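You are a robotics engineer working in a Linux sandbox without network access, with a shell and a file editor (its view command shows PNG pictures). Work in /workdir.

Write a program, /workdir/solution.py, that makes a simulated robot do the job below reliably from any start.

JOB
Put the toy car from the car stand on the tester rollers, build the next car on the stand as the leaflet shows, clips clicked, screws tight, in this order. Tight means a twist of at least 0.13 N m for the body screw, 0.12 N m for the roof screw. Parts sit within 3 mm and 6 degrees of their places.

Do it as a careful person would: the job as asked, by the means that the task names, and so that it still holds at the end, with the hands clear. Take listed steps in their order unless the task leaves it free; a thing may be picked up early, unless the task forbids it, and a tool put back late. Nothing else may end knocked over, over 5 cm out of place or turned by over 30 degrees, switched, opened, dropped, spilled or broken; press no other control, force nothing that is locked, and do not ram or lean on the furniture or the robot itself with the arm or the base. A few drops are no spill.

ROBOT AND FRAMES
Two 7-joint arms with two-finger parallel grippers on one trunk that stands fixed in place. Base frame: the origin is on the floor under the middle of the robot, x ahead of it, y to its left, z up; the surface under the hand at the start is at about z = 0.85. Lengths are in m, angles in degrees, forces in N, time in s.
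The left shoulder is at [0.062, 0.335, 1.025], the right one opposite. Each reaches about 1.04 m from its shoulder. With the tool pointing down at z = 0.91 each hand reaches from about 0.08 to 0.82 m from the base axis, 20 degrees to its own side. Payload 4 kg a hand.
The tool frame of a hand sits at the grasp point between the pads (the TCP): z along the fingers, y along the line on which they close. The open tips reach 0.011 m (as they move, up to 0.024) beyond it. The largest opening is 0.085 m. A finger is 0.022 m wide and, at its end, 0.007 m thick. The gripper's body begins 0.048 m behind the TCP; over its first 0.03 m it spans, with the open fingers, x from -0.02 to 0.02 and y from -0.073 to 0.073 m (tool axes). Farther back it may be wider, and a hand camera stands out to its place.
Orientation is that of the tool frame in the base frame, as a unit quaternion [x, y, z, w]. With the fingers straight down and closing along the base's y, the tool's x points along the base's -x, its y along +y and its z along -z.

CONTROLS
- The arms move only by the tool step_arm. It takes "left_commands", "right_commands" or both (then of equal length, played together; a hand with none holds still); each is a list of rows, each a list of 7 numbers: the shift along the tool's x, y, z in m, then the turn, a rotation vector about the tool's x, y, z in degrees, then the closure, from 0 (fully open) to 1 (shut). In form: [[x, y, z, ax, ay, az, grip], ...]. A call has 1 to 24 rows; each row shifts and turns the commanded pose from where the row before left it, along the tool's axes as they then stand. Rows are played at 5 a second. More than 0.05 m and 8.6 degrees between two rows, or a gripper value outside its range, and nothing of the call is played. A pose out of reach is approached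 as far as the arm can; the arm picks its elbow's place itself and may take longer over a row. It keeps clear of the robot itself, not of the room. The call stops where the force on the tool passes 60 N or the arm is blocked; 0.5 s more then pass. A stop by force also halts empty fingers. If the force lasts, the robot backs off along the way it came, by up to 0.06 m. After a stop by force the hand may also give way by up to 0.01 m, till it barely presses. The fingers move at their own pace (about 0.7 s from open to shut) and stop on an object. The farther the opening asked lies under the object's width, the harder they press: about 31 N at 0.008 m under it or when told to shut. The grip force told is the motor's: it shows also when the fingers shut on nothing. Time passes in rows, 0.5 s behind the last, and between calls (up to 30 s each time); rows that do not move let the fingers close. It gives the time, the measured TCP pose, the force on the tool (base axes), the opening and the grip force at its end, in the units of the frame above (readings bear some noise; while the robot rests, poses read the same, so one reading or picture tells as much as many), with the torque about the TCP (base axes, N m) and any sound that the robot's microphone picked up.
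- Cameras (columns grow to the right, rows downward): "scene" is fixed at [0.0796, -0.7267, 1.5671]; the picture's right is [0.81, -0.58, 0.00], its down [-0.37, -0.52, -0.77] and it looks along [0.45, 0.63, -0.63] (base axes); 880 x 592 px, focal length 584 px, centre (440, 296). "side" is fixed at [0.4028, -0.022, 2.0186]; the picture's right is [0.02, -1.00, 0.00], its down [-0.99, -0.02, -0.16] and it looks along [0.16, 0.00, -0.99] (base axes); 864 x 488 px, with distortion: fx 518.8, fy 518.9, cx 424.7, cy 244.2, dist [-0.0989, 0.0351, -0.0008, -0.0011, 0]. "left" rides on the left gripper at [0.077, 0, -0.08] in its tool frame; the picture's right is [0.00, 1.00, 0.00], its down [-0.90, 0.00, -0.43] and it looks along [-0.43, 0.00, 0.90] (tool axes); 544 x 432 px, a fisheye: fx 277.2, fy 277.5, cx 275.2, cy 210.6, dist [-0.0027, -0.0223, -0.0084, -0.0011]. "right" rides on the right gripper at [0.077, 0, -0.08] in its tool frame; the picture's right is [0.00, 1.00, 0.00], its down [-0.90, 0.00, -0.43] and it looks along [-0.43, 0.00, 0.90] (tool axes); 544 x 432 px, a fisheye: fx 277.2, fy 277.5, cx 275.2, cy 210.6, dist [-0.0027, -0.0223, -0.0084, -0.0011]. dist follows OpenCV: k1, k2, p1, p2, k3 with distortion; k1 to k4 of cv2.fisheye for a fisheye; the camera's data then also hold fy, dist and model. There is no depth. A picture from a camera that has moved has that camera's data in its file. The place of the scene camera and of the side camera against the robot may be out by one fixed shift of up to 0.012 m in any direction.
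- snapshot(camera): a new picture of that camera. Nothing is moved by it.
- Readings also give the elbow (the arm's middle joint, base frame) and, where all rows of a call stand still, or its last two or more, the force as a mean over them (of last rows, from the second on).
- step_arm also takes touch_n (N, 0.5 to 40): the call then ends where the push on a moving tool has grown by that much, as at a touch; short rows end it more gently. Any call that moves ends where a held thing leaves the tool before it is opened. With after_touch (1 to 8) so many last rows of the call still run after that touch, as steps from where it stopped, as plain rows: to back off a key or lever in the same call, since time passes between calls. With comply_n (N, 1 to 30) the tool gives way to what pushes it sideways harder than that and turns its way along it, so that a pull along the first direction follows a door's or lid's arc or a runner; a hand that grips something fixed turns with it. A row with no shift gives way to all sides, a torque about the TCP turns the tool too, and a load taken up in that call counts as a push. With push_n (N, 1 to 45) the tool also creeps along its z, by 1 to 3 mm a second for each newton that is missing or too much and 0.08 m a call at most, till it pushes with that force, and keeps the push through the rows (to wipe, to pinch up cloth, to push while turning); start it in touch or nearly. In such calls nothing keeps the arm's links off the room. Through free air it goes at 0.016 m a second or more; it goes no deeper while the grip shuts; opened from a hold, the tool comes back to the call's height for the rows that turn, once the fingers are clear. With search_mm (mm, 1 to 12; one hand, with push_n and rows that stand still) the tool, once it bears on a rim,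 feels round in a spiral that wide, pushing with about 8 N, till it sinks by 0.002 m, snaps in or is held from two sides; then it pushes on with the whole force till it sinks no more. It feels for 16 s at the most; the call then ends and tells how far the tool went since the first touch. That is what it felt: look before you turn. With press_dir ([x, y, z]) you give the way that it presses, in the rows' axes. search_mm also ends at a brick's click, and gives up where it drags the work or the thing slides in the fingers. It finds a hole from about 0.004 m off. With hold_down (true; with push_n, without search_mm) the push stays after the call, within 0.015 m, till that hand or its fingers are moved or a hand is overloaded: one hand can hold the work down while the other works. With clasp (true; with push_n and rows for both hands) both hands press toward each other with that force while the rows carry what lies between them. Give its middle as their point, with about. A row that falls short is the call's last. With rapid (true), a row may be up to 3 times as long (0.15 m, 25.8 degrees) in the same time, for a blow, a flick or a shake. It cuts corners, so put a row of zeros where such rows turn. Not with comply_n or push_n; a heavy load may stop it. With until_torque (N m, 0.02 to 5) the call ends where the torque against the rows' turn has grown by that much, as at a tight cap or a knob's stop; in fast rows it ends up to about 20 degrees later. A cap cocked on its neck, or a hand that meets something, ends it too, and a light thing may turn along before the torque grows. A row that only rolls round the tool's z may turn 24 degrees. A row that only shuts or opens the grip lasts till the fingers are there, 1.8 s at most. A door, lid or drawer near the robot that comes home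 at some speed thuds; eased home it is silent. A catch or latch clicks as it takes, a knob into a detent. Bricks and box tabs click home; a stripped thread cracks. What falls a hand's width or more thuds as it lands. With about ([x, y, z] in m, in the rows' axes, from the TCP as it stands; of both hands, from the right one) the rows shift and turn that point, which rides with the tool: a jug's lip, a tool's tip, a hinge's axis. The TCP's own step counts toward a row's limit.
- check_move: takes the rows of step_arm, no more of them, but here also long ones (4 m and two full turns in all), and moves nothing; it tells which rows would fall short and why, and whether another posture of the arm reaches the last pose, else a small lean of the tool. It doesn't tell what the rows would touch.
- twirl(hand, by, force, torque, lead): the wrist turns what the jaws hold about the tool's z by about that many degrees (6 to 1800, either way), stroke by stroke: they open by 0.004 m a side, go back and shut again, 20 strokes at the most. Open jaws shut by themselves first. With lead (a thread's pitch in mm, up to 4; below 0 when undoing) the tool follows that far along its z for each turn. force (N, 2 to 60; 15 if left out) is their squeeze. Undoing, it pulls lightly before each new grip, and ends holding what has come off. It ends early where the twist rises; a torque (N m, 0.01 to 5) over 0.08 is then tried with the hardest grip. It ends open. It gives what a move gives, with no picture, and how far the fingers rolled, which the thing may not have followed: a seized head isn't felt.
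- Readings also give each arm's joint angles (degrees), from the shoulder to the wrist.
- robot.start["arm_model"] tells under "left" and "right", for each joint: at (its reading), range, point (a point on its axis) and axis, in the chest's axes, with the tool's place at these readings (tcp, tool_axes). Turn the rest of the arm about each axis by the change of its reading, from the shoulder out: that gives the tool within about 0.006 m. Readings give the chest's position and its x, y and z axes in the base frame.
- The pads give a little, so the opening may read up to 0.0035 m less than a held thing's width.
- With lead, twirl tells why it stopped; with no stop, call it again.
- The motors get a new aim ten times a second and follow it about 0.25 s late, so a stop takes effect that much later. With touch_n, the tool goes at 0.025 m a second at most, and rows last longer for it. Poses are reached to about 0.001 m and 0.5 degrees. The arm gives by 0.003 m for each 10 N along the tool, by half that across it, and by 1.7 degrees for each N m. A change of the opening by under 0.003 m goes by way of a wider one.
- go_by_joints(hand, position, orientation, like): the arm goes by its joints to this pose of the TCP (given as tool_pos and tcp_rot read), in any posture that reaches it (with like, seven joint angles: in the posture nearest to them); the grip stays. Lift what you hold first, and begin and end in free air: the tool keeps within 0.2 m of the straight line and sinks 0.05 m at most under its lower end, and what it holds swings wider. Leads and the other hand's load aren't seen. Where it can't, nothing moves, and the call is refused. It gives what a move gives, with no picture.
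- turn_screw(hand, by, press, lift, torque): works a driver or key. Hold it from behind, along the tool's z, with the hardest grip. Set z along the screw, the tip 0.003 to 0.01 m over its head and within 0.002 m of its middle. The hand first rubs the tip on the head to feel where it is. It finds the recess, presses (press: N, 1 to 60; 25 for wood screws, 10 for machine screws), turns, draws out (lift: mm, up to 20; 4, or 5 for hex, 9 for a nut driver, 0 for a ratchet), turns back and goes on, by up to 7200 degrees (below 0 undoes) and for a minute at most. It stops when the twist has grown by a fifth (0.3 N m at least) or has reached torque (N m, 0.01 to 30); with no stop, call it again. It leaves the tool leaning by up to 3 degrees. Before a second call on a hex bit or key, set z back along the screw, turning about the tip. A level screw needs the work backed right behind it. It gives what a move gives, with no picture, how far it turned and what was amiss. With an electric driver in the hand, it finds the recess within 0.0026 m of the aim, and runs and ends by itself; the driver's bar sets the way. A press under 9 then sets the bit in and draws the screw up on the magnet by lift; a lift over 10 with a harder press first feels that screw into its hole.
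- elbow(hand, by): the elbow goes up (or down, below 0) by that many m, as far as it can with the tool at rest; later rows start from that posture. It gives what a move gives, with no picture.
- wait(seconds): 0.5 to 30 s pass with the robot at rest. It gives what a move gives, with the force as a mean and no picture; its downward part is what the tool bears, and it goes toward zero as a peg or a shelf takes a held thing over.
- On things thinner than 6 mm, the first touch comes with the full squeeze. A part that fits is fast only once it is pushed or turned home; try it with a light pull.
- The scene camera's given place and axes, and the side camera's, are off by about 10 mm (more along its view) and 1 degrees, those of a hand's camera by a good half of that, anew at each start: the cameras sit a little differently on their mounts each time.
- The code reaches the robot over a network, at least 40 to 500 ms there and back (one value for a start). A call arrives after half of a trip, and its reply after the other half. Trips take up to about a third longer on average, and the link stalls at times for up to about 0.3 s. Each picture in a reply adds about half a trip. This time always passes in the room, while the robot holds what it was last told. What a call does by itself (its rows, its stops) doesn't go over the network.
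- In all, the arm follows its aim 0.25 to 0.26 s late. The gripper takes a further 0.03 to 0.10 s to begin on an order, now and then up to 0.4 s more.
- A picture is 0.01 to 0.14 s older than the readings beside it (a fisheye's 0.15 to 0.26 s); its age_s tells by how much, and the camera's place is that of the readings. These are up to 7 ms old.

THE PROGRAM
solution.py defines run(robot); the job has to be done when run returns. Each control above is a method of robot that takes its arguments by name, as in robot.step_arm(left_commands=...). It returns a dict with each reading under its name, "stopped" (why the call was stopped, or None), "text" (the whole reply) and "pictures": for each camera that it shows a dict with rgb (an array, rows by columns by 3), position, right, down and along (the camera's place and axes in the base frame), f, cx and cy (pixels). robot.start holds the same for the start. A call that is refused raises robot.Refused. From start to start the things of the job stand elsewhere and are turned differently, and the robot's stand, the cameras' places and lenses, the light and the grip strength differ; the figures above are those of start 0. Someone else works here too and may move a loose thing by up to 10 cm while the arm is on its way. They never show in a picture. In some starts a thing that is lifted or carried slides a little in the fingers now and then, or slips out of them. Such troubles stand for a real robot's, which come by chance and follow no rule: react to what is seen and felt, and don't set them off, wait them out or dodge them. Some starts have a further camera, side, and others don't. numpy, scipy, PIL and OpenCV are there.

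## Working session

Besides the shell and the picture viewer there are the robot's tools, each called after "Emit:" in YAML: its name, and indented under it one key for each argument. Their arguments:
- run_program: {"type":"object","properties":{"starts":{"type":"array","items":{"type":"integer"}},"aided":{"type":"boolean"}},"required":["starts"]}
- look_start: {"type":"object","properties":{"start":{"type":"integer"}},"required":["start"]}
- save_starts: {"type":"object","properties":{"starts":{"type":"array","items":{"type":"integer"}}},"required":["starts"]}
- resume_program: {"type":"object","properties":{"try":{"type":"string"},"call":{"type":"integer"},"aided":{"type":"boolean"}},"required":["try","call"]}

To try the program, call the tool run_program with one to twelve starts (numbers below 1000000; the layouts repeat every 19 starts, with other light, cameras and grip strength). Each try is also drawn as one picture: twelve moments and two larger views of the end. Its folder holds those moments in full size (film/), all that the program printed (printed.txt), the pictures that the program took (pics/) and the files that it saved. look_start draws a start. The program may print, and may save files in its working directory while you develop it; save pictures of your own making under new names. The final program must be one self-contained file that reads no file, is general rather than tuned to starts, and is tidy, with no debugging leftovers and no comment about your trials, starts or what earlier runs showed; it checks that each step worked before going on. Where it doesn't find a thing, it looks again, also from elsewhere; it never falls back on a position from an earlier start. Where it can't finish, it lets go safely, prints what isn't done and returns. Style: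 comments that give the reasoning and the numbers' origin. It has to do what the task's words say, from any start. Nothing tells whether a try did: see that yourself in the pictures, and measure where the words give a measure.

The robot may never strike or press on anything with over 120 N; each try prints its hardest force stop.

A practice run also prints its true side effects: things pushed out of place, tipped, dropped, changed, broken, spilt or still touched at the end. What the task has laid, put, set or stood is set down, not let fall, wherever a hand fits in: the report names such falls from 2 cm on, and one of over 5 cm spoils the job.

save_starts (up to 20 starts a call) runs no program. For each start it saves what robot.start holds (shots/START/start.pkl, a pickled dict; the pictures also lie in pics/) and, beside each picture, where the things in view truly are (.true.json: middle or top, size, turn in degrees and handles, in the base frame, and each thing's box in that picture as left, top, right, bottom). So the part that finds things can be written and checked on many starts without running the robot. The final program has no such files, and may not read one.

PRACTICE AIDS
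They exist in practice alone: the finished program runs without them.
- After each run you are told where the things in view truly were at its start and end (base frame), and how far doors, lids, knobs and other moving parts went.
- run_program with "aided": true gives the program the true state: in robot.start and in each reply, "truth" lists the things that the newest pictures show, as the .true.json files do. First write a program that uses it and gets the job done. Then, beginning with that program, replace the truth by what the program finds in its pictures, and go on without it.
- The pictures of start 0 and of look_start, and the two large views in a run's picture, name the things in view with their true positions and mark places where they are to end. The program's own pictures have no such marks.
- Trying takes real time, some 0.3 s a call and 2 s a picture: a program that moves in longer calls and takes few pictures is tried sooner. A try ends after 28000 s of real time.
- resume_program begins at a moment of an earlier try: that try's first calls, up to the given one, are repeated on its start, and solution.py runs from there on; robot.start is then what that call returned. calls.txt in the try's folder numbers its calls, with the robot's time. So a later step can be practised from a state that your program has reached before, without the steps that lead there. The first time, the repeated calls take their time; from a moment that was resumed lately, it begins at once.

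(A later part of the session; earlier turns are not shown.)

```bash
cd /workdir; cat dev/hook2.py; cat dev/mock.py; cat dev/t10.py; cat dev/t11.py; cat dev/mk.sh
```

```text
# ---- dev hooks: logging and picture saving
import pickle, time, re, sys, traceback
np.set_printoptions(suppress=True,precision=1,linewidth=200)
LOG=open('log.txt','w');NCALL=[0];TRUTH={};T0=time.time();JOB=[None];CLK=[0]
NAMES={'old car':'toy car','ballast ring':'ballast weight','horn':'horn unit','left seat':'bucket seat','right seat':'bucket seat','body':'body shell','roof':'roof panel','front body screw':'body screw','rear body screw':'body screw'}
def log(*a): print(*a,file=LOG,flush=True)
def pp(T): return f'{T[:3,3]*1000} y{yaw_of(T):.1f}'+(f' t{tilt_of(T):.1f}' if tilt_of(T)>.25 else '')
def vs(name,shape,T):
    c=apply(T,shape.middle);xs=TRUTH.get(NAMES.get(name,name))
    if not xs: return ''
    x=min(xs,key=lambda x:np.linalg.norm(np.array(x.get('centre',x.get('top')))-c));p=np.array(x.get('centre',x.get('top')))
    return f" <true-est {(p-c)@T[:3,:3]*1000} y{wrap(x.get('yaw',0)-yaw_of(T)):.0f} t{x.get('tilt',0)}>"
_call=Arm.call
def _logged(self,control,**k):
    o=_call(self,control,**k);NCALL[0]+=1;CLK[0]=o.get('clock',CLK[0])
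    if o.get('truth') and control=='snapshot':
        t=o['truth'];t=t['things'] if isinstance(t,dict) else t;TRUTH.clear()
        for x in t: TRUTH.setdefault(x['name'],[]).append(x)
    if control=='snapshot':
        T=self.tool;pic=dict(o['pictures'][k['camera']]);J=JOB[0]
        pickle.dump(dict(pic=pic,pose=(T[:3,3],T[:3,:3]),width=self.width,mount=np.eye(4) if self.mount is None else self.mount,truth=o.get('truth'),side=self.side,
            state=J and {t.name:(t.pose,t.fixed) for t in [*J.things,J.stand]},load=self.load and self.load.name,hold=self.hold,by=[f.name for f in traceback.extract_stack()[-6:-2]]),open(f'v{NCALL[0]:04d}.pkl','wb'))
        log(f'#{NCALL[0]} snap');return o
    extra=' '.join(l for l in o['text'].split('\n') if not l.startswith(('left_','right_','chest','clock','left joints','right joints')))
    extra=re.sub(r'stopped in row \d+ \((left|right) hand\): the force on the tool changed by as much as was asked; the commanded pose now lies on the row.s line, as far along as the tool got','TOUCH',extra)
    lean,yaw=lean_and_yaw(self.tool);s=self.side
    log(f"#{NCALL[0]} {CLK[0]:.0f}s {s[0]}",'' if control=='step_arm' else control,{a:b for a,b in k.items() if 'commands' not in a and a!='hand'} or '',self.tool[:3,3]*1000,f'y{yaw:.1f}',lean[:2],'F',o[s+'_force'],'Tz',o[s+'_ft_torque'][2],'w',round(self.width*1000,1),o[s+'_grip_force'],extra)
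    return o
Arm.call=_logged
_fit,_cm,_find,_cal=fit,colour_match,find,calibrate
def fit(shape,pose,views,*a,**k):
    T,q=_fit(shape,pose,views,*a,**k);who=sys._getframe(1).f_code.co_name
    if who!='<listcomp>' and who!='refine':
        name=[t.name for t in [*JOB[0].things,JOB[0].stand] if t.shape is shape][0];D=inverse(pose)@T
        log(f'  FIT {who} {name} q{q:.2f} moved {(apply(D,shape.middle)-shape.middle)*1000} r{turn_vector(D[:3,:3])}'+vs(name,shape,T))
    return T,q
def colour_match(*a):
    m=_cm(*a);who=sys._getframe(1).f_code.co_name
    if who in('confirm','check_place'): log(f'  COL {who} {m:.2f}')
    return m
def find(kind,*a,**k):
    f=_find(kind,*a,**k);name=[t.name for t in [*JOB[0].things,JOB[0].stand] if t.kind is kind][0]
    log('  FIND',name,' | '.join(f'{s:.2f} {pp(T)}' for s,T in f[:3]));return f
def calibrate(v):
    M,n=_cal(v);log('  MOUNT',CAMERA[:3,:3]@M[:3,3]*1000,n);return M,n
def wrapm(cls,name,after=None,before=None):
    f=getattr(cls,name)
    def g(self,*a,**k):
        if before: before(self,*a,**k)
        r=f(self,*a,**k)
        if after: after(self,r,*a,**k)
        return r
    setattr(cls,name,g)
wrapm(Job,'run',before=lambda J:JOB.__setitem__(0,J),after=lambda J,r:log('END',CLK[0],'s real',round(time.time()-T0)))
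wrapm(Job,'do',before=lambda J,p:log(f'== {p.name} at #{NCALL[0]} {CLK[0]:.0f}s real {time.time()-T0:.0f}'))
wrapm(Job,'straighten',before=lambda J:log(f'== straighten at #{NCALL[0]}',pp(inverse(J.stand.pose)@J.parts[1].pose)),after=lambda J,r:log('  CAR',pp(inverse(J.stand.pose)@J.parts[1].pose),'stand',pp(J.stand.pose)))
wrapm(Bench,'study',after=lambda J,r,p,g:log(f'  STUDY {p.name} {r[0]:.2f} {pp(r[1])} from {pp(inverse(g)@r[1])} n{len(r[2])}'+vs(p.name,p.shape,r[1])))
wrapm(Job,'plan',after=lambda J,m,p:log(f'  PLAN {m.arm.side} g{p.grasps.index(m.grasp)} c{m.cost:.1f}','final' if m.final else 'RELAY '+pp(m.end)))
wrapm(Job,'press_in',after=lambda J,r,A,p:log(f'  PRESS {p.name} {r}',(inverse(p.goal)@A.tool@A.hold)[:3,3]*1000,A.heard))
wrapm(Job,'follow_slip',before=lambda J,A,v,s:(setattr(A,'h0',A.hold),log('  HOLD'+vs(A.load.name,A.load.shape,v.tool@A.hold))),after=lambda J,r,A,v,s:A.h0 is A.hold or log('  SLIP',pp(inverse(A.h0)@A.hold)))
_ti=Trouble.__init__
def _t(self,*a): _ti(self,*a);log('  TROUBLE',*a)
Trouble.__init__=_t
_run=run
def run(robot):
    try: _run(robot)
    except Exception: log(traceback.format_exc());print(traceback.format_exc()[-400:])
"""Kinematic mock: tests the job's logic, reach and clearance with faked vision. usage: mock.py start [trouble seed]"""
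exec(open('/workdir/dev/vdev.py').read())
import time,traceback
cv2.setNumThreads(1)
NAMES={'old car':'toy car','ballast ring':'ballast weight','horn':'horn unit','left seat':'bucket seat','right seat':'bucket seat','body':'body shell','roof':'roof panel','front body screw':'body screw','rear body screw':'body screw'}
def world(s):
    V=survey(s);tr=truths(V);c=tr['toy car'][0];c=frame([c[0,3],c[1,3],.8903],yaw=-35);tr['toy car']=[c]
    tr['tester']=[frame([c[0,3]+.198,c[1,3]-.307,.85],yaw=-90)];tr['driver']=[frame([c[0,3]+.049,c[1,3]-.457,.85])]
    if s==27:
        i=int(np.argmin([flat_distance(T[:3,3],(.54,.183)) for T in tr['body screw']]))
        tr['body screw'][i]=frame([.54,.183,.865],turn([105,0,0]))@frame([0,0,-.014])
    return V,tr
class Obj:
    def __init__(s,name,kind,pose): s.name,s.kind,s.shape,s.pose,s.fixed,s.turn=name,kind,kind.shape,pose,False,0
class Mock:
    class Refused(Exception): pass
    def __init__(m,s,seed):
        m.V,m.tr=world(s);m.rng=np.random.default_rng(seed or 0);m.trouble=bool(seed);m.clock=0;m.warn=[];m.calls=0
        m.T={'left':hand_pose([.3477,.1443,1.2018],0),'right':hand_pose([.3428,-.1552,1.2098],0)};m.w={'left':.085,'right':.085};m.held={'left':None,'right':None}
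        m.start=m.reply('');m.blank=np.zeros((432,544,3),np.uint8)
    def bind(m,job):
        m.job=job;m.objs=[];m.stand=frame([*m.tr['toy car'][0][:2,3],STAND_TOP],yaw=-35)
        for t in job.things: m.objs.append(Obj(t.name,t.kind,m.tr[NAMES.get(t.name,t.name)].pop(0)))
    def reply(m,text,stopped=None):
        o={'text':text,'stopped':stopped,'clock':m.clock}
        for s in m.T: o[s+'_tool_pos']=m.T[s][:3,3].tolist();o[s+'_tcp_rot']=Rotation.from_matrix(m.T[s][:3,:3]).as_quat().tolist();o[s+'_gripper_width']=m.w[s]
        return o
    def say(m,t):
        if t not in m.warn[-3:]: m.warn.append(t)
    def goal(m,part):
        b=m.stand if part.base.name=='stand' else [o for o in m.objs if o.name==part.base.name][0].pose
        return b@part.place
    def grip(m,s,ask):
        T=m.T[s]
        if m.held[s]:
            if ask>m.w[s]+.001:
                o=m.held[s][0];m.held[s]=None;m.w[s]=ask
                if not o.fixed and abs(o.shape.lowest(o.pose)-.852)>.004: m.say(f'{o.name} released at {o.shape.lowest(o.pose):.3f}')
            return
        if ask<m.w[s]:
            for o in m.objs:
                p=apply(inverse(T)@o.pose,o.shape.crust);p=p[(abs(p[:,0])<.0107)&(p[:,2]<finger_reach(m.w[s]*.8)-.0003)&(p[:,2]>-.02)&(abs(p[:,1])<m.w[s]/2+.001)]
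                if o.name=='body' and any(x.name=='roof' and x.fixed for x in m.objs) or o.fixed and 'screw' in o.name and m.w[s]>.05: continue
                if len(p)>1 and np.ptp(p[:,1])>ask:
                    m.w[s]=np.ptp(p[:,1])
                    if not o.fixed: m.held[s]=(o,frame([0,-(p[:,1].max()+p[:,1].min())/2,0])@inverse(T)@o.pose)
                    return
        m.w[s]=ask
    def fall(m,o,xy):
        rest=o.kind.rests[m.rng.integers(len(o.kind.rests))]
        for k in range(100):
            P=shifted(frame(yaw=m.rng.uniform(0,360))@rest,[*(xy+m.rng.uniform(-1,1,2)*min(.07,.01*k)),.85])
            if P[0,3]>.27 and P[0,3]<.62 and P[1,3]>-.48 and all(x is o or o.shape.gap(P,apply(x.pose,x.shape.crust)*[1,1,0]+[0,0,.856])>.02 for x in m.objs): break
        o.pose=P;m.say(f'[trouble {o.name} -> {P[:2,3]*1000} tilt {tilt_of(P):.0f}]')
    def step_arm(m,left_commands=None,right_commands=None,touch_n=None,until_torque=None):
        s='left' if left_commands else 'right';rows=left_commands or right_commands;arm=getattr(m.job,s);m.calls+=1
        assert 1<=len(rows)<=24;m.clock+=.8;text=''
        for r in rows:
            sh,an=np.linalg.norm(r[:3]),np.linalg.norm(r[3:6])
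            if sh>.05 or an>(24.001 if r[:5]==[0]*5 else 8.6) or not 0<=r[6]<=1: raise AssertionError(f'bad row {r}')
        for r in rows:
            m.clock+=.2;m.grip(s,.085*(1-r[6]));N=m.T[s]@frame(r[:3],turn(r[3:6]))
            line=N[:3,3]-WRIST*N[:3,2]-arm.shoulder;L=np.linalg.norm(line)
            if L>.735 or L<.24: m.say(f'out of reach {s} {N[:3,3]} {L:.3f}');return m.reply('hand out of reach')
            f=turn(unit(np.cross(UP,line))*np.degrees(np.arccos((L*L+FOREARM**2-UPPER_ARM**2)/(2*L*FOREARM))))@unit(line)
            if f@N[:3,2]<np.cos(np.radians(118)): m.say(f'bend {s} {N[:3,3]}')
            h=m.held[s]
            if until_torque and r[5]>0:
                o=min(m.objs,key=lambda o:flat_distance(o.pose[:3,3],N[:3,3])+('screw' not in o.name));o.turn+=r[5]
                if o.turn>1500: m.T[s]=N;return m.reply('','torque')
            if h and touch_n:
                o=h[0];P=N@h[1];part=arm.load;G=m.goal(part);d=flat_distance(P[:3,3],G[:3,3])
                z=P[2,3]-(G[2,3] if d<.001 else G[2,3]+part.entry) if d<.02 else o.shape.lowest(P)-.852
                if z<0:
                    m.T[s]=raised(N,-z);o.pose=m.T[s]@h[1]
                    if d<.001: o.fixed=True;o.pose=min(o.kind.twins(G),key=lambda t:np.linalg.norm(t-o.pose));text='heard: snap'*part.clips
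                    return m.reply(text,'touch')
            m.T[s]=N
            if h:
                h[0].pose=N@h[1] if not h[0].fixed else h[0].pose
                if m.trouble and not touch_n and len(h[0].kind.rests)>1 and np.linalg.norm(r[:3])>.02 and m.rng.random()<.01:
                    m.held[s]=None;m.w[s]=0;m.fall(h[0],N[:2,3]);return m.reply('','a held thing left')
            for o in m.objs:
                if h and o is h[0]: continue
                if np.linalg.norm(o.pose[:3,3]-N[:3,3])>.45: continue
                if m.trouble and not o.fixed and len(o.kind.rests)>1 and np.linalg.norm(o.pose[:3,3]-N[:3,3])<.1 and N[2,3]>.93 and m.rng.random()<.004: m.fall(o,o.pose[:2,3]+m.rng.uniform(-.06,.06,2))
                pts=apply(o.pose,o.shape.crust);g=hand_solid(int(round(m.w[s]*1000))).gap(N,pts)
                if g<-.0012 and not(o.fixed and 'screw' in o.name and not touch_n and np.linalg.norm(r[:3])<.002) or o.name=='driver' and g<.012: m.say(f'{s} hand hits {o.name} {g*1000:.0f} (doing {getattr(m,"doing","")})')
                if h and not touch_n and not h[0].fixed and h[0].name!='body' and h[0].shape.gap(h[0].pose,pts)<-.001: m.say(f'{h[0].name} hits {o.name}')
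        return m.reply(text)
    def twirl(m,hand,by,force,torque,lead):
        m.clock+=6;m.T[hand]=m.T[hand]@frame(yaw=by/2);m.w[hand]=.0225;return m.reply('','tight')
    def snapshot(m,camera):
        m.clock+=.5;C=m.T[camera]@CAMERA
        return {'text':'','stopped':None,'pictures':{camera:dict(rgb=m.blank,right=C[:3,0],down=C[:3,1],along=C[:3,2],f=277,cx=275,cy=210,dist=[0]*4)}}
def noisy(P): return shifted(P,M.rng.normal(0,.0002,3))
def mid(o,P): return apply(P,o.shape.middle)
def near(shape,pose,lim):
    o=min((o for o in M.objs if o.shape is shape),key=lambda o:np.linalg.norm(mid(o,o.pose)-mid(o,pose)))
    P=o.pose
    if o.kind.symmetry==ROUND: P=P@frame(yaw=yaw_of(inverse(P)@pose))
    else: P=min(o.kind.twins(P),key=lambda t:np.linalg.norm(t-pose))
    return (noisy(P),.6) if np.linalg.norm(mid(o,P)-mid(o,pose))<lim else (pose,.1)
def fit(shape,pose,views,slack,*a,**k): return near(shape,pose,.006)
def refine(kind,pose,views,others=()): return near(kind.shape,pose,.01)[::-1] if len(best_views(views,apply(pose,kind.shape.middle),5,others))>1 else (0,pose)
def colour_match(*a): return .9
def calibrate(v): return np.eye(4),200
def find(kind,views,area,others=()):
    return [(.6,noisy(o.pose)) for o in M.objs if o.kind is kind and area[0]<o.pose[0,3]<area[1] and area[2]<o.pose[1,3]<area[3] and len(best_views(views,mid(o,o.pose),5))>1 and not any(sh is o.shape and np.linalg.norm(P[:3,3]-o.pose[:3,3])<.008 for sh,P in others)]
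_fs=Bench.free_spots
def fs(self,part): self.overview=M.V;return _fs(self,part)
Bench.free_spots=fs
_plan=Job.plan
def plan(self,part):
    t=time.time();M.doing=part.name;mv=_plan(self,part);g=part.grasps.index(mv.grasp)
    if not mv.final or mv.cost>14 or g>3 or time.time()-t>5: M.say(f"{part.name}:{mv.arm.side[0]} g{g} c{mv.cost:.0f}"+('' if mv.final else f' relay->{np.round(mv.end[:2,3]*1000)} t{tilt_of(mv.end):.0f}')+f' {time.time()-t:.0f}s')
    return mv
Job.plan=plan
print_=print
def print(*a,**k): M.say('>'+' '.join(map(str,a)))
for arg in sys.argv[1:]:
    s,seed=(list(map(int,arg.split(':')))+[0])[:2];t=time.time()
    M=Mock(s,seed);J=Job(M);M.bind(J)
    try: J.run()
    except Exception: traceback.print_exc()
    print_(f'== {arg} clock {M.clock:.0f} calls {M.calls} cpu {time.time()-t:.0f}:',' | '.join(M.warn),flush=True)
exec(open('/workdir/dev/vdev.py').read())
class R: start={s+k:v for s in('left','right') for k,v in(('_tool_pos',[0,0,1]),('_tcp_rot',[0,1,0,0]))}
B=Bench(R);P={p.name:p for p in B.parts}
def sag(shape,pose,view,most):
    drops=np.arange(-1.5,most,0.5)*MM
    points,pixels,normals=view.edges(shape,pose)
    doubled=np.stack([normals[:,0]**2-normals[:,1]**2,2*normals.prod(1)],1)
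    m=np.array([(view.read(view.edge_map,view.project(points-UP*d)[None])[0]*doubled).sum()/len(points) for d in drops])
    return drops,m
for run in sys.argv[1:]:
  for f in sorted(glob.glob(f'/workdir/runs/{run}/v*.pkl')):
    d=pickle.load(open(f,'rb'))
    if not(d['load'] and 'insert' in d['by']): continue
    v=View(d['pic'],d['pose'][0],d['width'],d['mount']);p=P[d['load']];o=''
    for syn in (0,3,6):
        dr,m=sag(p.shape,raised(v.tool@d['hold'],syn*MM),v,10)
        o+=f' | {dr[m.argmax()]/MM-syn:4.1f} {m.max():.2f}/{m[1:6].max():.2f}'
    print(run[-2:],p.name[:12].ljust(12),o)
exec(open('/workdir/dev/vdev.py').read())
class R: start={s+k:v for s in('left','right') for k,v in(('_tool_pos',[0,0,1]),('_tcp_rot',[0,1,0,0]))}
B=Bench(R);P={p.name:p for p in B.parts};np.set_printoptions(precision=1)
E1=[];E2=[];rng=np.random.default_rng(0)
for run in sys.argv[1:]:
  for f in sorted(glob.glob(f'/workdir/runs/{run}/v*.pkl')):
    d=pickle.load(open(f,'rb'))
    if not({'insert','tighten'}&set(d['by'])) or not d['state']['chassis'][1]: continue
    t=d['truth'];t=t['things'] if isinstance(t,dict) else t
    c=[x for x in t if x['name']=='chassis']
    if not c: c=[dict(x,centre=np.array(x['centre'])-turn([0,0,x['yaw']])@[0,.0005,0]) for x in t if x['name']=='body shell']
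    G=frame([*c[0]['centre'][:2],STAND_TOP],yaw=c[0]['yaw'])
    v=View(d['pic'],d['pose'][0],d['width'],d['mount'])
    fixed=[p for p in B.parts[1:] if d['state'][p.name][1]]
    rel={'chassis':np.eye(4)}
    for p in B.parts[2:]: rel[p.name]=rel[p.base.name]@p.place
    for p in B.parts[2:]:
        if p.sweep and not('insert' in d['by'] and 0): rel[p.name]=raised(rel[p.name],-THREAD*MM)
    if len(fixed)<9: continue
    grp=Group([(p.shape,rel[p.name]) for p in fixed[8:]]);ims=globals().setdefault('IMS',[])
    others=[(P[d['load']].shape,v.tool@d['hold'])] if d['load'] else []
    nxt=[p for p in B.parts[1:] if p not in fixed]
    if not d['load'] and 'insert' in d['by']: 
        p=nxt[0];others.append((p.shape,G@raised(rel[p.name],THREAD*MM*(p.sweep>0))))
    base=P['roof'] if P['roof'] in fixed else P['body'] if P['body'] in fixed else P['chassis']
    S=G@offset(*rng.normal(0,.7,2),0,rng.normal(0,.5))
    T1,q1=fit(base.shape,S@rel[base.name],[v],(2,2,.1,.05,.05,1.5),(4,3,2,2),others+[(p.shape,G@rel[p.name]) for p in fixed if p is not base]);e1=inverse(G)@T1@inverse(rel[base.name])
    T2,q2=fit(grp,S,[v],(2,2,.1,.05,.05,1.5),(4,3,2,2),others);e2=inverse(G)@T2
    S=G@offset(1.5,-4.5,0,2)
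    T3,q3=fit(grp,slide(grp,S,[v],(3,6,0),others),[v],(2,2,.1,.05,.05,1.5),(4,3,2,2),others);e3=inverse(G)@T3
    T4,q4=fit(grp,S,[v],(2,2,.1,.05,.05,1.5),(4,3,2,2),others)
    ims.append(draw(v,[(s,T2@T) for s,T in grp.members],size=520,others=others));E1.append([*e1[:2,3]*1000,yaw_of(e1)]);E2.append([*e2[:2,3]*1000,yaw_of(e2)])
    print(run[-2:],len(fixed),'L' if d['load'] else ' ',*(f'{e[:2,3]*1000} {yaw_of(e):.1f} q{q:.2f} |' for e,q in((e1,q1),(e2,q2),(e3,q3))),f'{q4:.2f}')
for E in(E1,E2): print(np.mean(E,0).round(2).tolist(),np.std(E,0).round(2).tolist())
sheet(IMS[:9],3)
cd /workdir; cat dev/src/*.py dev/hook2.py > solution.py
```

```bash
cd /workdir; ls runs | tail -14; grep -v "^#" runs/019_start42/log.txt | cut -c1-170 | sed -n 1,140p
```

```text
017_start37
018_start0
019_start38
019_start39
019_start40
019_start41
019_start42
019_start43
019_start44
019_start45
019_start46
019_start47
019_start48
019_start49
== old car at #0 0s real 0
  MOUNT [ 2.8  1.8 -2.2] 364
  MOUNT [-10.    6.3  10.1] 707
  FIND tester 0.52 [786.6 -65.5 850. ] y-90.0 t0.3
  FIND driver 0.36 [ 635.6 -213.1  850. ] y12.1
  FIND old car 0.54 [587.1 241.7 890.3] y-35.2
  FIND motor axle 0.62 [ 438.9 -125.1  868.8] y0.1
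  FIND horn 0.67 [472.8 -12.2 853.6] y172.3 | 0.41 [ 523.9 -163.5  856.8] y-1.7
  FIND left seat 0.55 [ 266.1 -279.6  849.2] y-84.4 | 0.36 [ 345.4 -394.8  846.1] y-44.2
  FIND left seat 0.36 [ 345.4 -394.8  846.1] y-44.2
  FIND dashboard 0.50 [ 269.7 -213.5  849.4] y121.9
  FIND body 0.56 [ 441.  -265.7  854. ] y-0.1
  FIND front body screw 0.80 [496.  -58.1 849.2] y-1.2 | 0.77 [449.9 188.5 849.3] y3.1
  FIND front body screw 0.77 [449.9 188.5 849.3] y3.1
  FIND roof 0.80 [ 348.9 -322.8  865.4] y-0.0
  FIND chassis 0.53 [348.7  34.5 863.6] y-0.2 t0.3
  FIND front axle 0.54 [438.6 -60.1 868.9] y-0.4
  FIND ballast ring 0.85 [ 333.  -243.3  853.9] y4.1
  FIND roof screw 0.76 [434.9 -91.  853.2] y1.9
  STUDY old car 0.43 [587.  241.3 890.8] y-35.0 from [ 0.2 -0.4  0.5] y0.2 n2 <true-est [-0.4  0.6 -2.8] y0 t0>
  PLAN right g0 c0.4 final
  FIT confirm old car q0.62 moved [-0.1 -0.4 -0. ] r[-0.  -0.  -0.2] <true-est [-0.3  1.  -2.8] y0 t0>
  COL confirm 0.42
  FIT confirm old car q0.60 moved [-0.1 -0.1  0. ] r[-0.  -0.  -0.1] <true-est [-0.4  0.7 -2.8] y0 t0>
  FIT in_hand old car q0.56 moved [-0.  -0.4  1.7] r[-0.8 -0.   0. ] <true-est [-0.2  1.4 -4.7] y0 t0>
  HOLD <true-est [ 0.1  1.8 -3.4] y-0 t1>
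  FIT in_hand old car q0.57 moved [-0.  -1.   1.2] r[-2.5 -0.   0. ] <true-est [ 0.1  3.5 -6.2] y-0 t1>
  SLIP [-0.  -2.2  1.2] y0.0 t2.5
  PRESS old car False [-0.2 -0.4  8.8] 
  PRESS old car False [0.1 0.9 9. ] 
  PRESS old car False [ 0.1 -2.3  7.4] 
  PRESS old car False [ 1.6 -1.2  7.9] 
  PRESS old car False [-1.2 -1.9  7.6] 
  PRESS old car False [2.  1.2 9. ] 
  PRESS old car False [-1.2 -2.2  7.5] 
  PRESS old car False [ 2.  -2.   7.9] 
  PRESS old car False [-1.2  0.2  8.8] 
  PRESS old car False [0.5 1.1 8.8] 
  PRESS old car False [-0.1 -3.5  6.1] 
  PRESS old car False [ 2.7 -0.4  8. ] 
  PRESS old car False [-2.4 -0.8  7.5] 
  TROUBLE it did not go in
  STUDY old car 0.39 [588.  241.8 890. ] y-35.3 t0.3 from [-0.5  0.7 -4. ] y-0.3 n2 <true-est [-0. -0. -2.] y0 t0>
  PLAN right g0 c0.4 final
  FIT confirm old car q0.60 moved [ 0.2 -1.1  0.2] r[ 0.   0.  -0.1] <true-est [-0.2  1.1 -2.2] y0 t0>
  COL confirm 0.42
  FIT confirm old car q0.51 moved [ 0.3 -0.3  0.3] r[0.  0.  0.3] <true-est [-0.3  0.3 -2.3] y0 t0>
  FIT in_hand old car q0.76 moved [-0.   1.5  0.9] r[ 4.7 -0.  -0. ] <true-est [-0.2 -1.4 -3.1] y-0 t0>
  HOLD <true-est [-0.1  0.4 -3.2] y-0 t1>
  FIT in_hand old car q0.76 moved [0.  0.1 0. ] r[ 0.3  0.  -0. ] <true-est [-0.1 -1.5 -3.9] y-0 t1>
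  PRESS old car True [-0.5 -0.9  3.3] 
  FIT check_place old car q0.37 moved [-0.1  0.4  0. ] r[-0.  -0.  -0.1] <true-est [-1.  -1.7  0. ] y0 t0>
  COL check_place 0.42
== chassis at #144 418s real 1449
  STUDY chassis 0.45 [348.7  34.1 863.8] y-0.0 t1.3 from [-0.  -0.4  0.2] y0.1 t1.0 n2 <true-est [0.7 0.8 0.2] y0 t0>
  PLAN left g0 c1.6 final
  FIT confirm chassis q0.53 moved [ 0.3  0.3 -0.2] r[1.3 0.8 0.1] <true-est [0.4 0.5 0.4] y-0 t0>
  COL confirm 0.84
  FIT confirm chassis q0.51 moved [0.1 0.1 0.1] r[ 0.1  0.2 -0. ] <true-est [0.6 0.8 0.1] y0 t0>
  FIT in_hand chassis q0.52 moved [-0.2  0.2 -0.1] r[-0.2  0.  -0. ] <true-est [0.1 0.5 0.2] y0 t0>
  HOLD <true-est [-0.5  0.5  0.9] y0 t0>
  FIT in_hand chassis q0.54 moved [-0.   0.  -0.2] r[ 0.1  0.  -0. ] <true-est [-0.3  0.2  1.2] y0 t0>
  PRESS chassis True [ 0.4 -0.3 -0.1] 
  FIT check_place chassis q0.60 moved [ 0.3 -0.1 -0. ] r[-0.   0.  -0.1] <true-est [-0.4  0.2  0.7] y0 t0>
  COL check_place 0.81
== motor axle at #166 478s real 1582
  STUDY motor axle 0.54 [ 438.7 -125.1  868.9] y-1.0 from [-0.2 -0.   0.1] y-1.2 n2 <true-est [ 0.3 -3.8  6.1] y1 t0>
  PLAN left g0 c1.6 final
  FIT confirm motor axle q0.56 moved [-0.   0.6 -0. ] r[0.  0.  1.6] <true-est [ 0.2 -4.4  6.2] y-1 t0>
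  COL confirm 0.90
  FIT confirm motor axle q0.57 moved [0.  0.1 0.1] r[ 0. -0.  0.] <true-est [ 0.3 -3.9  6. ] y1 t0>
  FIT in_hand motor axle q0.52 moved [-0.  -0.2  2.6] r[ 2.9 -0.   0. ] <true-est [ 0.3 -3.6  3.6] y1 t0>
  TROUBLE it slipped out of the fingers
  STUDY motor axle 0.22 [ 449.1 -113.8  856.9] y-0.2 from [10.1 11.   6.9] y-0.2 n2 <true-est [ -9.1 -14.3  18.1] y0 t0>
  FIND motor axle 0.57 [ 440.2 -124.3  869.7] y0.1
  STUDY motor axle 0.55 [ 439.7 -124.4  869. ] y-0.8 from [-0.4 -0.2 -0.7] y-0.9 n2 <true-est [ 0.3 -3.6  6. ] y1 t0>
  PLAN left g0 c1.6 final
  FIT confirm motor axle q0.59 moved [-0.   0.2  0. ] r[-0.  -0.   0.7] <true-est [ 0.3 -3.7  6. ] y0 t0>
  COL confirm 0.89
  FIT confirm motor axle q0.59 moved [-0.  0.  0.] r[ 0. -0.  0.] <true-est [ 0.3 -3.6  5.9] y1 t0>
  FIT in_hand motor axle q0.55 moved [-0.  -0.2  2.2] r[ 3.1 -0.   0. ] <true-est [-0.2 -3.3  3.9] y1 t0>
  TROUBLE it slipped out of the fingers
  STUDY motor axle 0.22 [ 449.4 -116.1  857.1] y-0.9 from [9.8 8.9 7.1] y-0.9 n2 <true-est [ -9.3 -14.   17.9] y-3 t0>
  FIND motor axle 0.60 [ 440.4 -125.9  869.7] y-3.9
  STUDY motor axle 0.55 [ 440.2 -125.6  869.1] y-5.2 from [-0.2  0.2 -0.6] y-1.2 n2 <true-est [-0.2 -4.4  5.9] y1 t0>
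  PLAN left g0 c1.6 final
  FIT confirm motor axle q0.58 moved [-0.3 -0.3 -0. ] r[ 0.  -0.   1.7] <true-est [-0.  -4.1  5.9] y-1 t0>
  COL confirm 0.90
  FIT confirm motor axle q0.58 moved [-0.1 -0.1 -0. ] r[ 0.  -0.   0.2] <true-est [-0.1 -4.3  5.9] y1 t0>
  FIT in_hand motor axle q0.59 moved [-0.  -0.8  2.3] r[ 3. -0.  0.] <true-est [ 0.4 -3.3  3.8] y0 t0>
  FIT track chassis q0.53 moved [ 0.2 -0.3  0. ] r[ 0. -0.  0.] <true-est [-0.6  0.5  0.7] y0 t0>
  HOLD <true-est [ 0.2 -5.1  3.3] y-0 t1>
  FIT in_hand motor axle q0.65 moved [-0.  -0.5 -2.2] r[-3.5  0.  -0. ] <true-est [ 0.2 -3.9  3.2] y-0 t1>
  SLIP [-0.  -0.8 -2. ] y-0.0 t3.5
  PRESS motor axle True [ 0.1 -0.3  0.6] heard: snap
  FIT track chassis q0.56 moved [-0.3 -0.8  0. ] r[ 0.  -0.  -0.2] <true-est [0.3 0.5 0.6] y-0 t0>
  FIT check_place motor axle q0.62 moved [-0.   0.6  0. ] r[0.  0.  0.5] <true-est [-0.5 -4.   6.3] y-1 t0>
  COL check_place 0.88
== front axle at #237 658s real 1995
  STUDY front axle 0.51 [438.9 -60.3 868.9] y-1.4 from [ 0.3 -0.2  0. ] y-0.9 n2 <true-est [0.1 0.3 5.1] y1 t0>
  PLAN left g0 c1.1 final
  FIT confirm front axle q0.54 moved [0.1 0.3 0.1] r[ 0.  -0.   0.2] <true-est [0.1 0.  5. ] y1 t0>
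  COL confirm 0.70
  FIT confirm front axle q0.55 moved [0.  0.1 0.1] r[ 0. -0. -0.] <true-est [0.1 0.2 5. ] y1 t0>
  FIT in_hand front axle q0.55 moved [-0.1 -0.8  1.9] r[ 3.7 -0.   0. ] <true-est [-0.1  1.2  3.1] y1 t0>
  FIT track chassis q0.51 moved [ 0.3  0.6 -0. ] r[ 0.  0. -0.] <true-est [-0.  -0.1  0.6] y-0 t0>
  HOLD <true-est [-0.2  0.2  5.3] y1 t0>
  FIT in_hand front axle q0.59 moved [-0.  -0.1  0. ] r[-1.4  0.   0. ] <true-est [-0.1  1.2  3.4] y1 t0>
  PRESS front axle True [ 0.5 -0.1  0. ] heard: snap
  FIT track chassis q0.57 moved [ 0.1  0.3 -0. ] r[ 0.  -0.   0.4] <true-est [-0.7  0.4  0.6] y0 t0>
  FIT check_place front axle q0.58 moved [-0.1  0.6  0. ] r[-0.   0.   0.4] <true-est [ 0.4 -0.4  5.3] y0 t0>
  COL check_place 0.82
== horn at #260 715s real 2137
  FIND horn 0.56 [472.5 -12.  853.9] y-7.6
  STUDY horn 0.60 [473.  -12.1 853.9] y172.9 from [-0.2 -0.1  0.3] y0.7 n2 <true-est [ 0.1 -0.1  0.1] y-1 t0>
  PLAN left g3 c14.9 final
  FIT confirm horn q0.57 moved [-0.3  0.  -0. ] r[ 0.  -0.  -0.2] <true-est [0.3 0.  0.1] y179 t0>
  COL confirm 0.90
  FIT confirm horn q0.61 moved [-0.2 -0.   0. ] r[0.  0.  0.1] <true-est [0.1 0.1 0.1] y179 t0>
  TROUBLE a finger came down on something
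  FIND horn 0.57 [472.5 -12.2 854.2] y-7.5
  STUDY horn 0.61 [473.2 -12.2 854.2] y172.8 from [-0.1  0.2  0.3] y-0.1 n2 <true-est [ 0.2 -0.2 -0.2] y-1 t0>
  PLAN left g4 c16.8 final
  FIT confirm horn q0.61 moved [-0.5 -0.2 -0. ] r[-0.  -0.  -0.2] <true-est [ 0.7  0.  -0.2] y-1 t0>
  COL confirm 0.89
  FIT confirm horn q0.64 moved [-0.1 -0.1 -0. ] r[-0.   0.   0.1] <true-est [ 0.2 -0.1 -0.1] y-1 t0>
  FIT in_hand horn q0.52 moved [-0.2 -0.  -1.1] r[ 0.   4.9 -0. ] <true-est [0.3 0.6 1.1] y0 t3>
  FIT track chassis q0.58 moved [-0.4 -0.2  0. ] r[ 0.  -0.  -0.2] <true-est [-0.3  0.5  0.6] y1 t0>
  HOLD <true-est [0.7 0.3 0.6] y0 t3>
  FIT in_hand horn q0.35 moved [-0.4  0.  -0.7] r[-0.   2.2 -0. ] <true-est [1.1 0.3 2.5] y0 t3>
  PRESS horn True [-0.1  0.1 -0.1] heard: snap
  FIT track chassis q0.51 moved [-0.2 -0.1  0. ] r[ 0.   0.  -0.1] <true-est [-0.3 -0.7  0.6] y-0 t0>
  FIT check_place horn q0.78 moved [ 0.5  0.3 -0. ] r[0.  0.  0.5] <true-est [-0.4  0.   0.3] y-1 t0>
  COL check_place 0.86
== ballast ring at #295 799s real 2448
  FIND ballast ring 0.79 [ 332.9 -242.9  853.9] y2.4
  STUDY ballast ring 0.79 [ 332.9 -243.   853.9] y4.5 from [-0.1  0.3 -0. ] y0.5 n2 <true-est [ 0.1 -0.1  0.1] y-7 t0>
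  PLAN left g0 c6.8 final
  FIT confirm ballast ring q0.88 moved [0.1 0.  0. ] r[ 0.  -0.   0.3] <true-est [-0.  -0.1  0.1] y-22 t0>
  COL confirm 0.90
```

```bash
cd /workdir; awk '/== motor axle/,/== front axle/' runs/019_start42/log.txt | cut -c1-200 | grep -v "FIT\|snap$\|COL" | sed -n 8,24p; grep -c . runs/019_start42/log.txt; grep "HOLD\|PRESS\|SLIP" runs/019_start42/log.txt | tail -32; grep -h "twirl\|until_torque" runs/019_start42/log.txt | cut -c1-330 | tail -5
```

```text
#174 502s l   [ 438.8 -125.4  916.4] y89.1 [ 0. -0.] F [0.2, -0.1, -1.1] Tz -0.01 w 42.6 0.1 
#175 504s l  {'touch_n': 5} [ 438.5 -125.7  906. ] y89.1 [ 0.2 -0. ] F [-0.1, 0.7, -0.2] Tz -0.04 w 42.6 0.2 
#176 506s l   [ 438.7 -125.8  906.9] y89.1 [ 0. -0.] F [0.4, -0.6, 0.4] Tz 0.03 w 36.2 35.4 
#178 509s l   [ 439.  -125.7  946.7] y89.1 [ 0.3 -0. ] F [0.6, 0.4, 0.6] Tz -0.03 w 0.0 28.3 stopped in row 5 (left hand): the held thing left the tool; the commanded pose is now the measured one
  TROUBLE it slipped out of the fingers
#179 511s l   [ 438.9 -125.7  946.4] y89.1 [ 0.3 -0. ] F [-0.8, -0.1, 0.5] Tz 0.0 w 9.7 0.1 
#180 513s l   [ 439.3 -127.   987.2] y89.1 [ 0.3 -0. ] F [-0.8, 0.1, 0.8] Tz -0.03 w 9.7 0.1 
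#181 516s l   [ 432.3 -133.8  925.6] y60.1 [12.7 -7.3] F [-0.1, -0.6, 0.0] Tz 0.01 w 60.5 0.1 
#183 522s l   [ 445.2 -111.3  946.2] y-135.7 [-10.3   5.7] F [0.2, 1.1, 0.1] Tz 0.02 w 60.5 0.1 
#184 525s l   [ 445.9 -108.6  926. ] y-119.8 [-12.5   7.4] F [-0.3, 0.2, 1.0] Tz 0.03 w 60.5 0.0 
  STUDY motor axle 0.22 [ 449.1 -113.8  856.9] y-0.2 from [10.1 11.   6.9] y-0.2 n2 <true-est [ -9.1 -14.3  18.1] y0 t0>
#186 529s l   [ 439.3 -108.8 1047.2] y-89.8 [10.6  0. ] F [0.5, -0.4, 0.2] Tz -0.01 w 60.5 0.1 
#188 534s l   [ 455.6 -125.8 1048. ] y179.9 [  0.1 -10.4] F [0.1, 0.7, -0.1] Tz -0.03 w 60.5 0.0 
#190 540s l   [ 431.4 -140.1 1047.2] y60.1 [-8.8  5.1] F [-0.8, -0.6, -0.6] Tz -0.01 w 60.5 0.1 
  FIND motor axle 0.57 [ 440.2 -124.3  869.7] y0.1
#192 544s l   [ 433.3 -132.5  945.2] y60.3 [12.7 -7.1] F [0.1, -1.3, 0.0] Tz 0.02 w 60.5 0.1 
#194 551s l   [ 446.7 -110.5  946.5] y-132.0 [-10.8   6.2] F [0.5, 0.7, -0.4] Tz 0.01 w 60.5 0.0 
963
  HOLD <true-est [-0.3  0.3  0. ] y-22 t0>
  PRESS ballast ring False [-0.2 -0.3 23.2] 
  PRESS ballast ring True [-0.3  0.7 -0.3] 
  HOLD <true-est [-0.3  0.1  1.3] y-0 t1>
  SLIP [0.9 0.  1.1] y0.0 t3.0
  PRESS left seat True [ 0.  -0.2  0. ] heard: snap
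  HOLD <true-est [-0.  -0.1  1.2] y-0 t0>
  PRESS right seat False [ 0.3 -0.7  7.1] 
  PRESS right seat False [0.  1.4 7.1] 
  PRESS right seat True [-0.2 -1.   1.2] heard: snap
  HOLD <true-est [ 0.  -0.4 -5.3] y0 t0>
  PRESS dashboard True [ 0.1 -0.2  5.7] heard: snap
  HOLD <true-est [0.1 0.9 0.4] y0 t0>
  PRESS body True [ 0.3  0.1 -0.3] 
  HOLD <true-est [0.4 0.2 0.5] y143 t0>
  PRESS front body screw True [-0.1  0.3  0.2] 
  HOLD <true-est [ 0.4 -0.4  1. ] y-127 t0>
  PRESS rear body screw False [ 0.4 -0.6 11.1] 
  PRESS rear body screw False [-0.   1.1 11. ] 
  PRESS rear body screw False [ 0.3 -1.1 11.2] 
  PRESS rear body screw False [ 1.2  0.2 11.1] 
  PRESS rear body screw False [-1.   0.6 11.2] 
  PRESS rear body screw False [ 2.   1.2 11.2] 
  PRESS rear body screw False [-1.8 -1.1 11.4] 
  PRESS rear body screw False [ 2.  -1.3 11.3] 
  PRESS rear body screw True [-1.7  1.5 -0.4] 
  HOLD <true-est [-0.4  0.3  1.2] y0 t2>
  SLIP [-0.   0.4  0.6] y0.0 t3.1
  PRESS roof True [-0.8  0.4  0.3] heard: snap
  HOLD <true-est [0.2 0.1 1.2] y-40 t1>
  SLIP [-0.   1.  -1.6] y0.0 t1.2
  PRESS roof screw True [ 0.1 -0.9 -1.4] 
#635 1878s l  {'until_torque': 0.08} [604.1 262.1 973.5] y-53.4 [-0.  -0.3] F [-0.6, 0.3, 1.1] Tz 0.03 w 20.0 0.1 
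#636 1885s l  {'until_torque': 0.08} [603.5 262.2 973.9] y-53.6 [ 0.1 -0.1] F [0.7, -0.3, -0.7] Tz 0.03 w 20.0 0.0 
#637 1892s l  {'until_torque': 0.08} [603.8 261.9 974. ] y-53.7 [ 0.2 -0.1] F [-0.7, -0.3, -0.6] Tz -0.02 w 20.0 0.0 
#638 1896s l  {'until_torque': 0.08} [604.3 261.7 973.8] y163.7 [ 0.1 -0. ] F [0.2, -1.0, -0.2] Tz -0.02 w 14.3 12.1 stopped in row 8 (left hand): the torque grew by the amount asked; the commanded pose is now the measured one
#641 1914s l twirl {'by': 144, 'force': 15, 'torque': 0.17, 'lead': 1} [604.7 260.2 973.6] y-72.4 [0.  0.3] F [-0.1, -0.2, -0.6] Tz -0.02 w 22.2 0.1 fingers rolled: 12.0 strokes: 2 stopped: the twist at the wrist rose to the torque asked for
```

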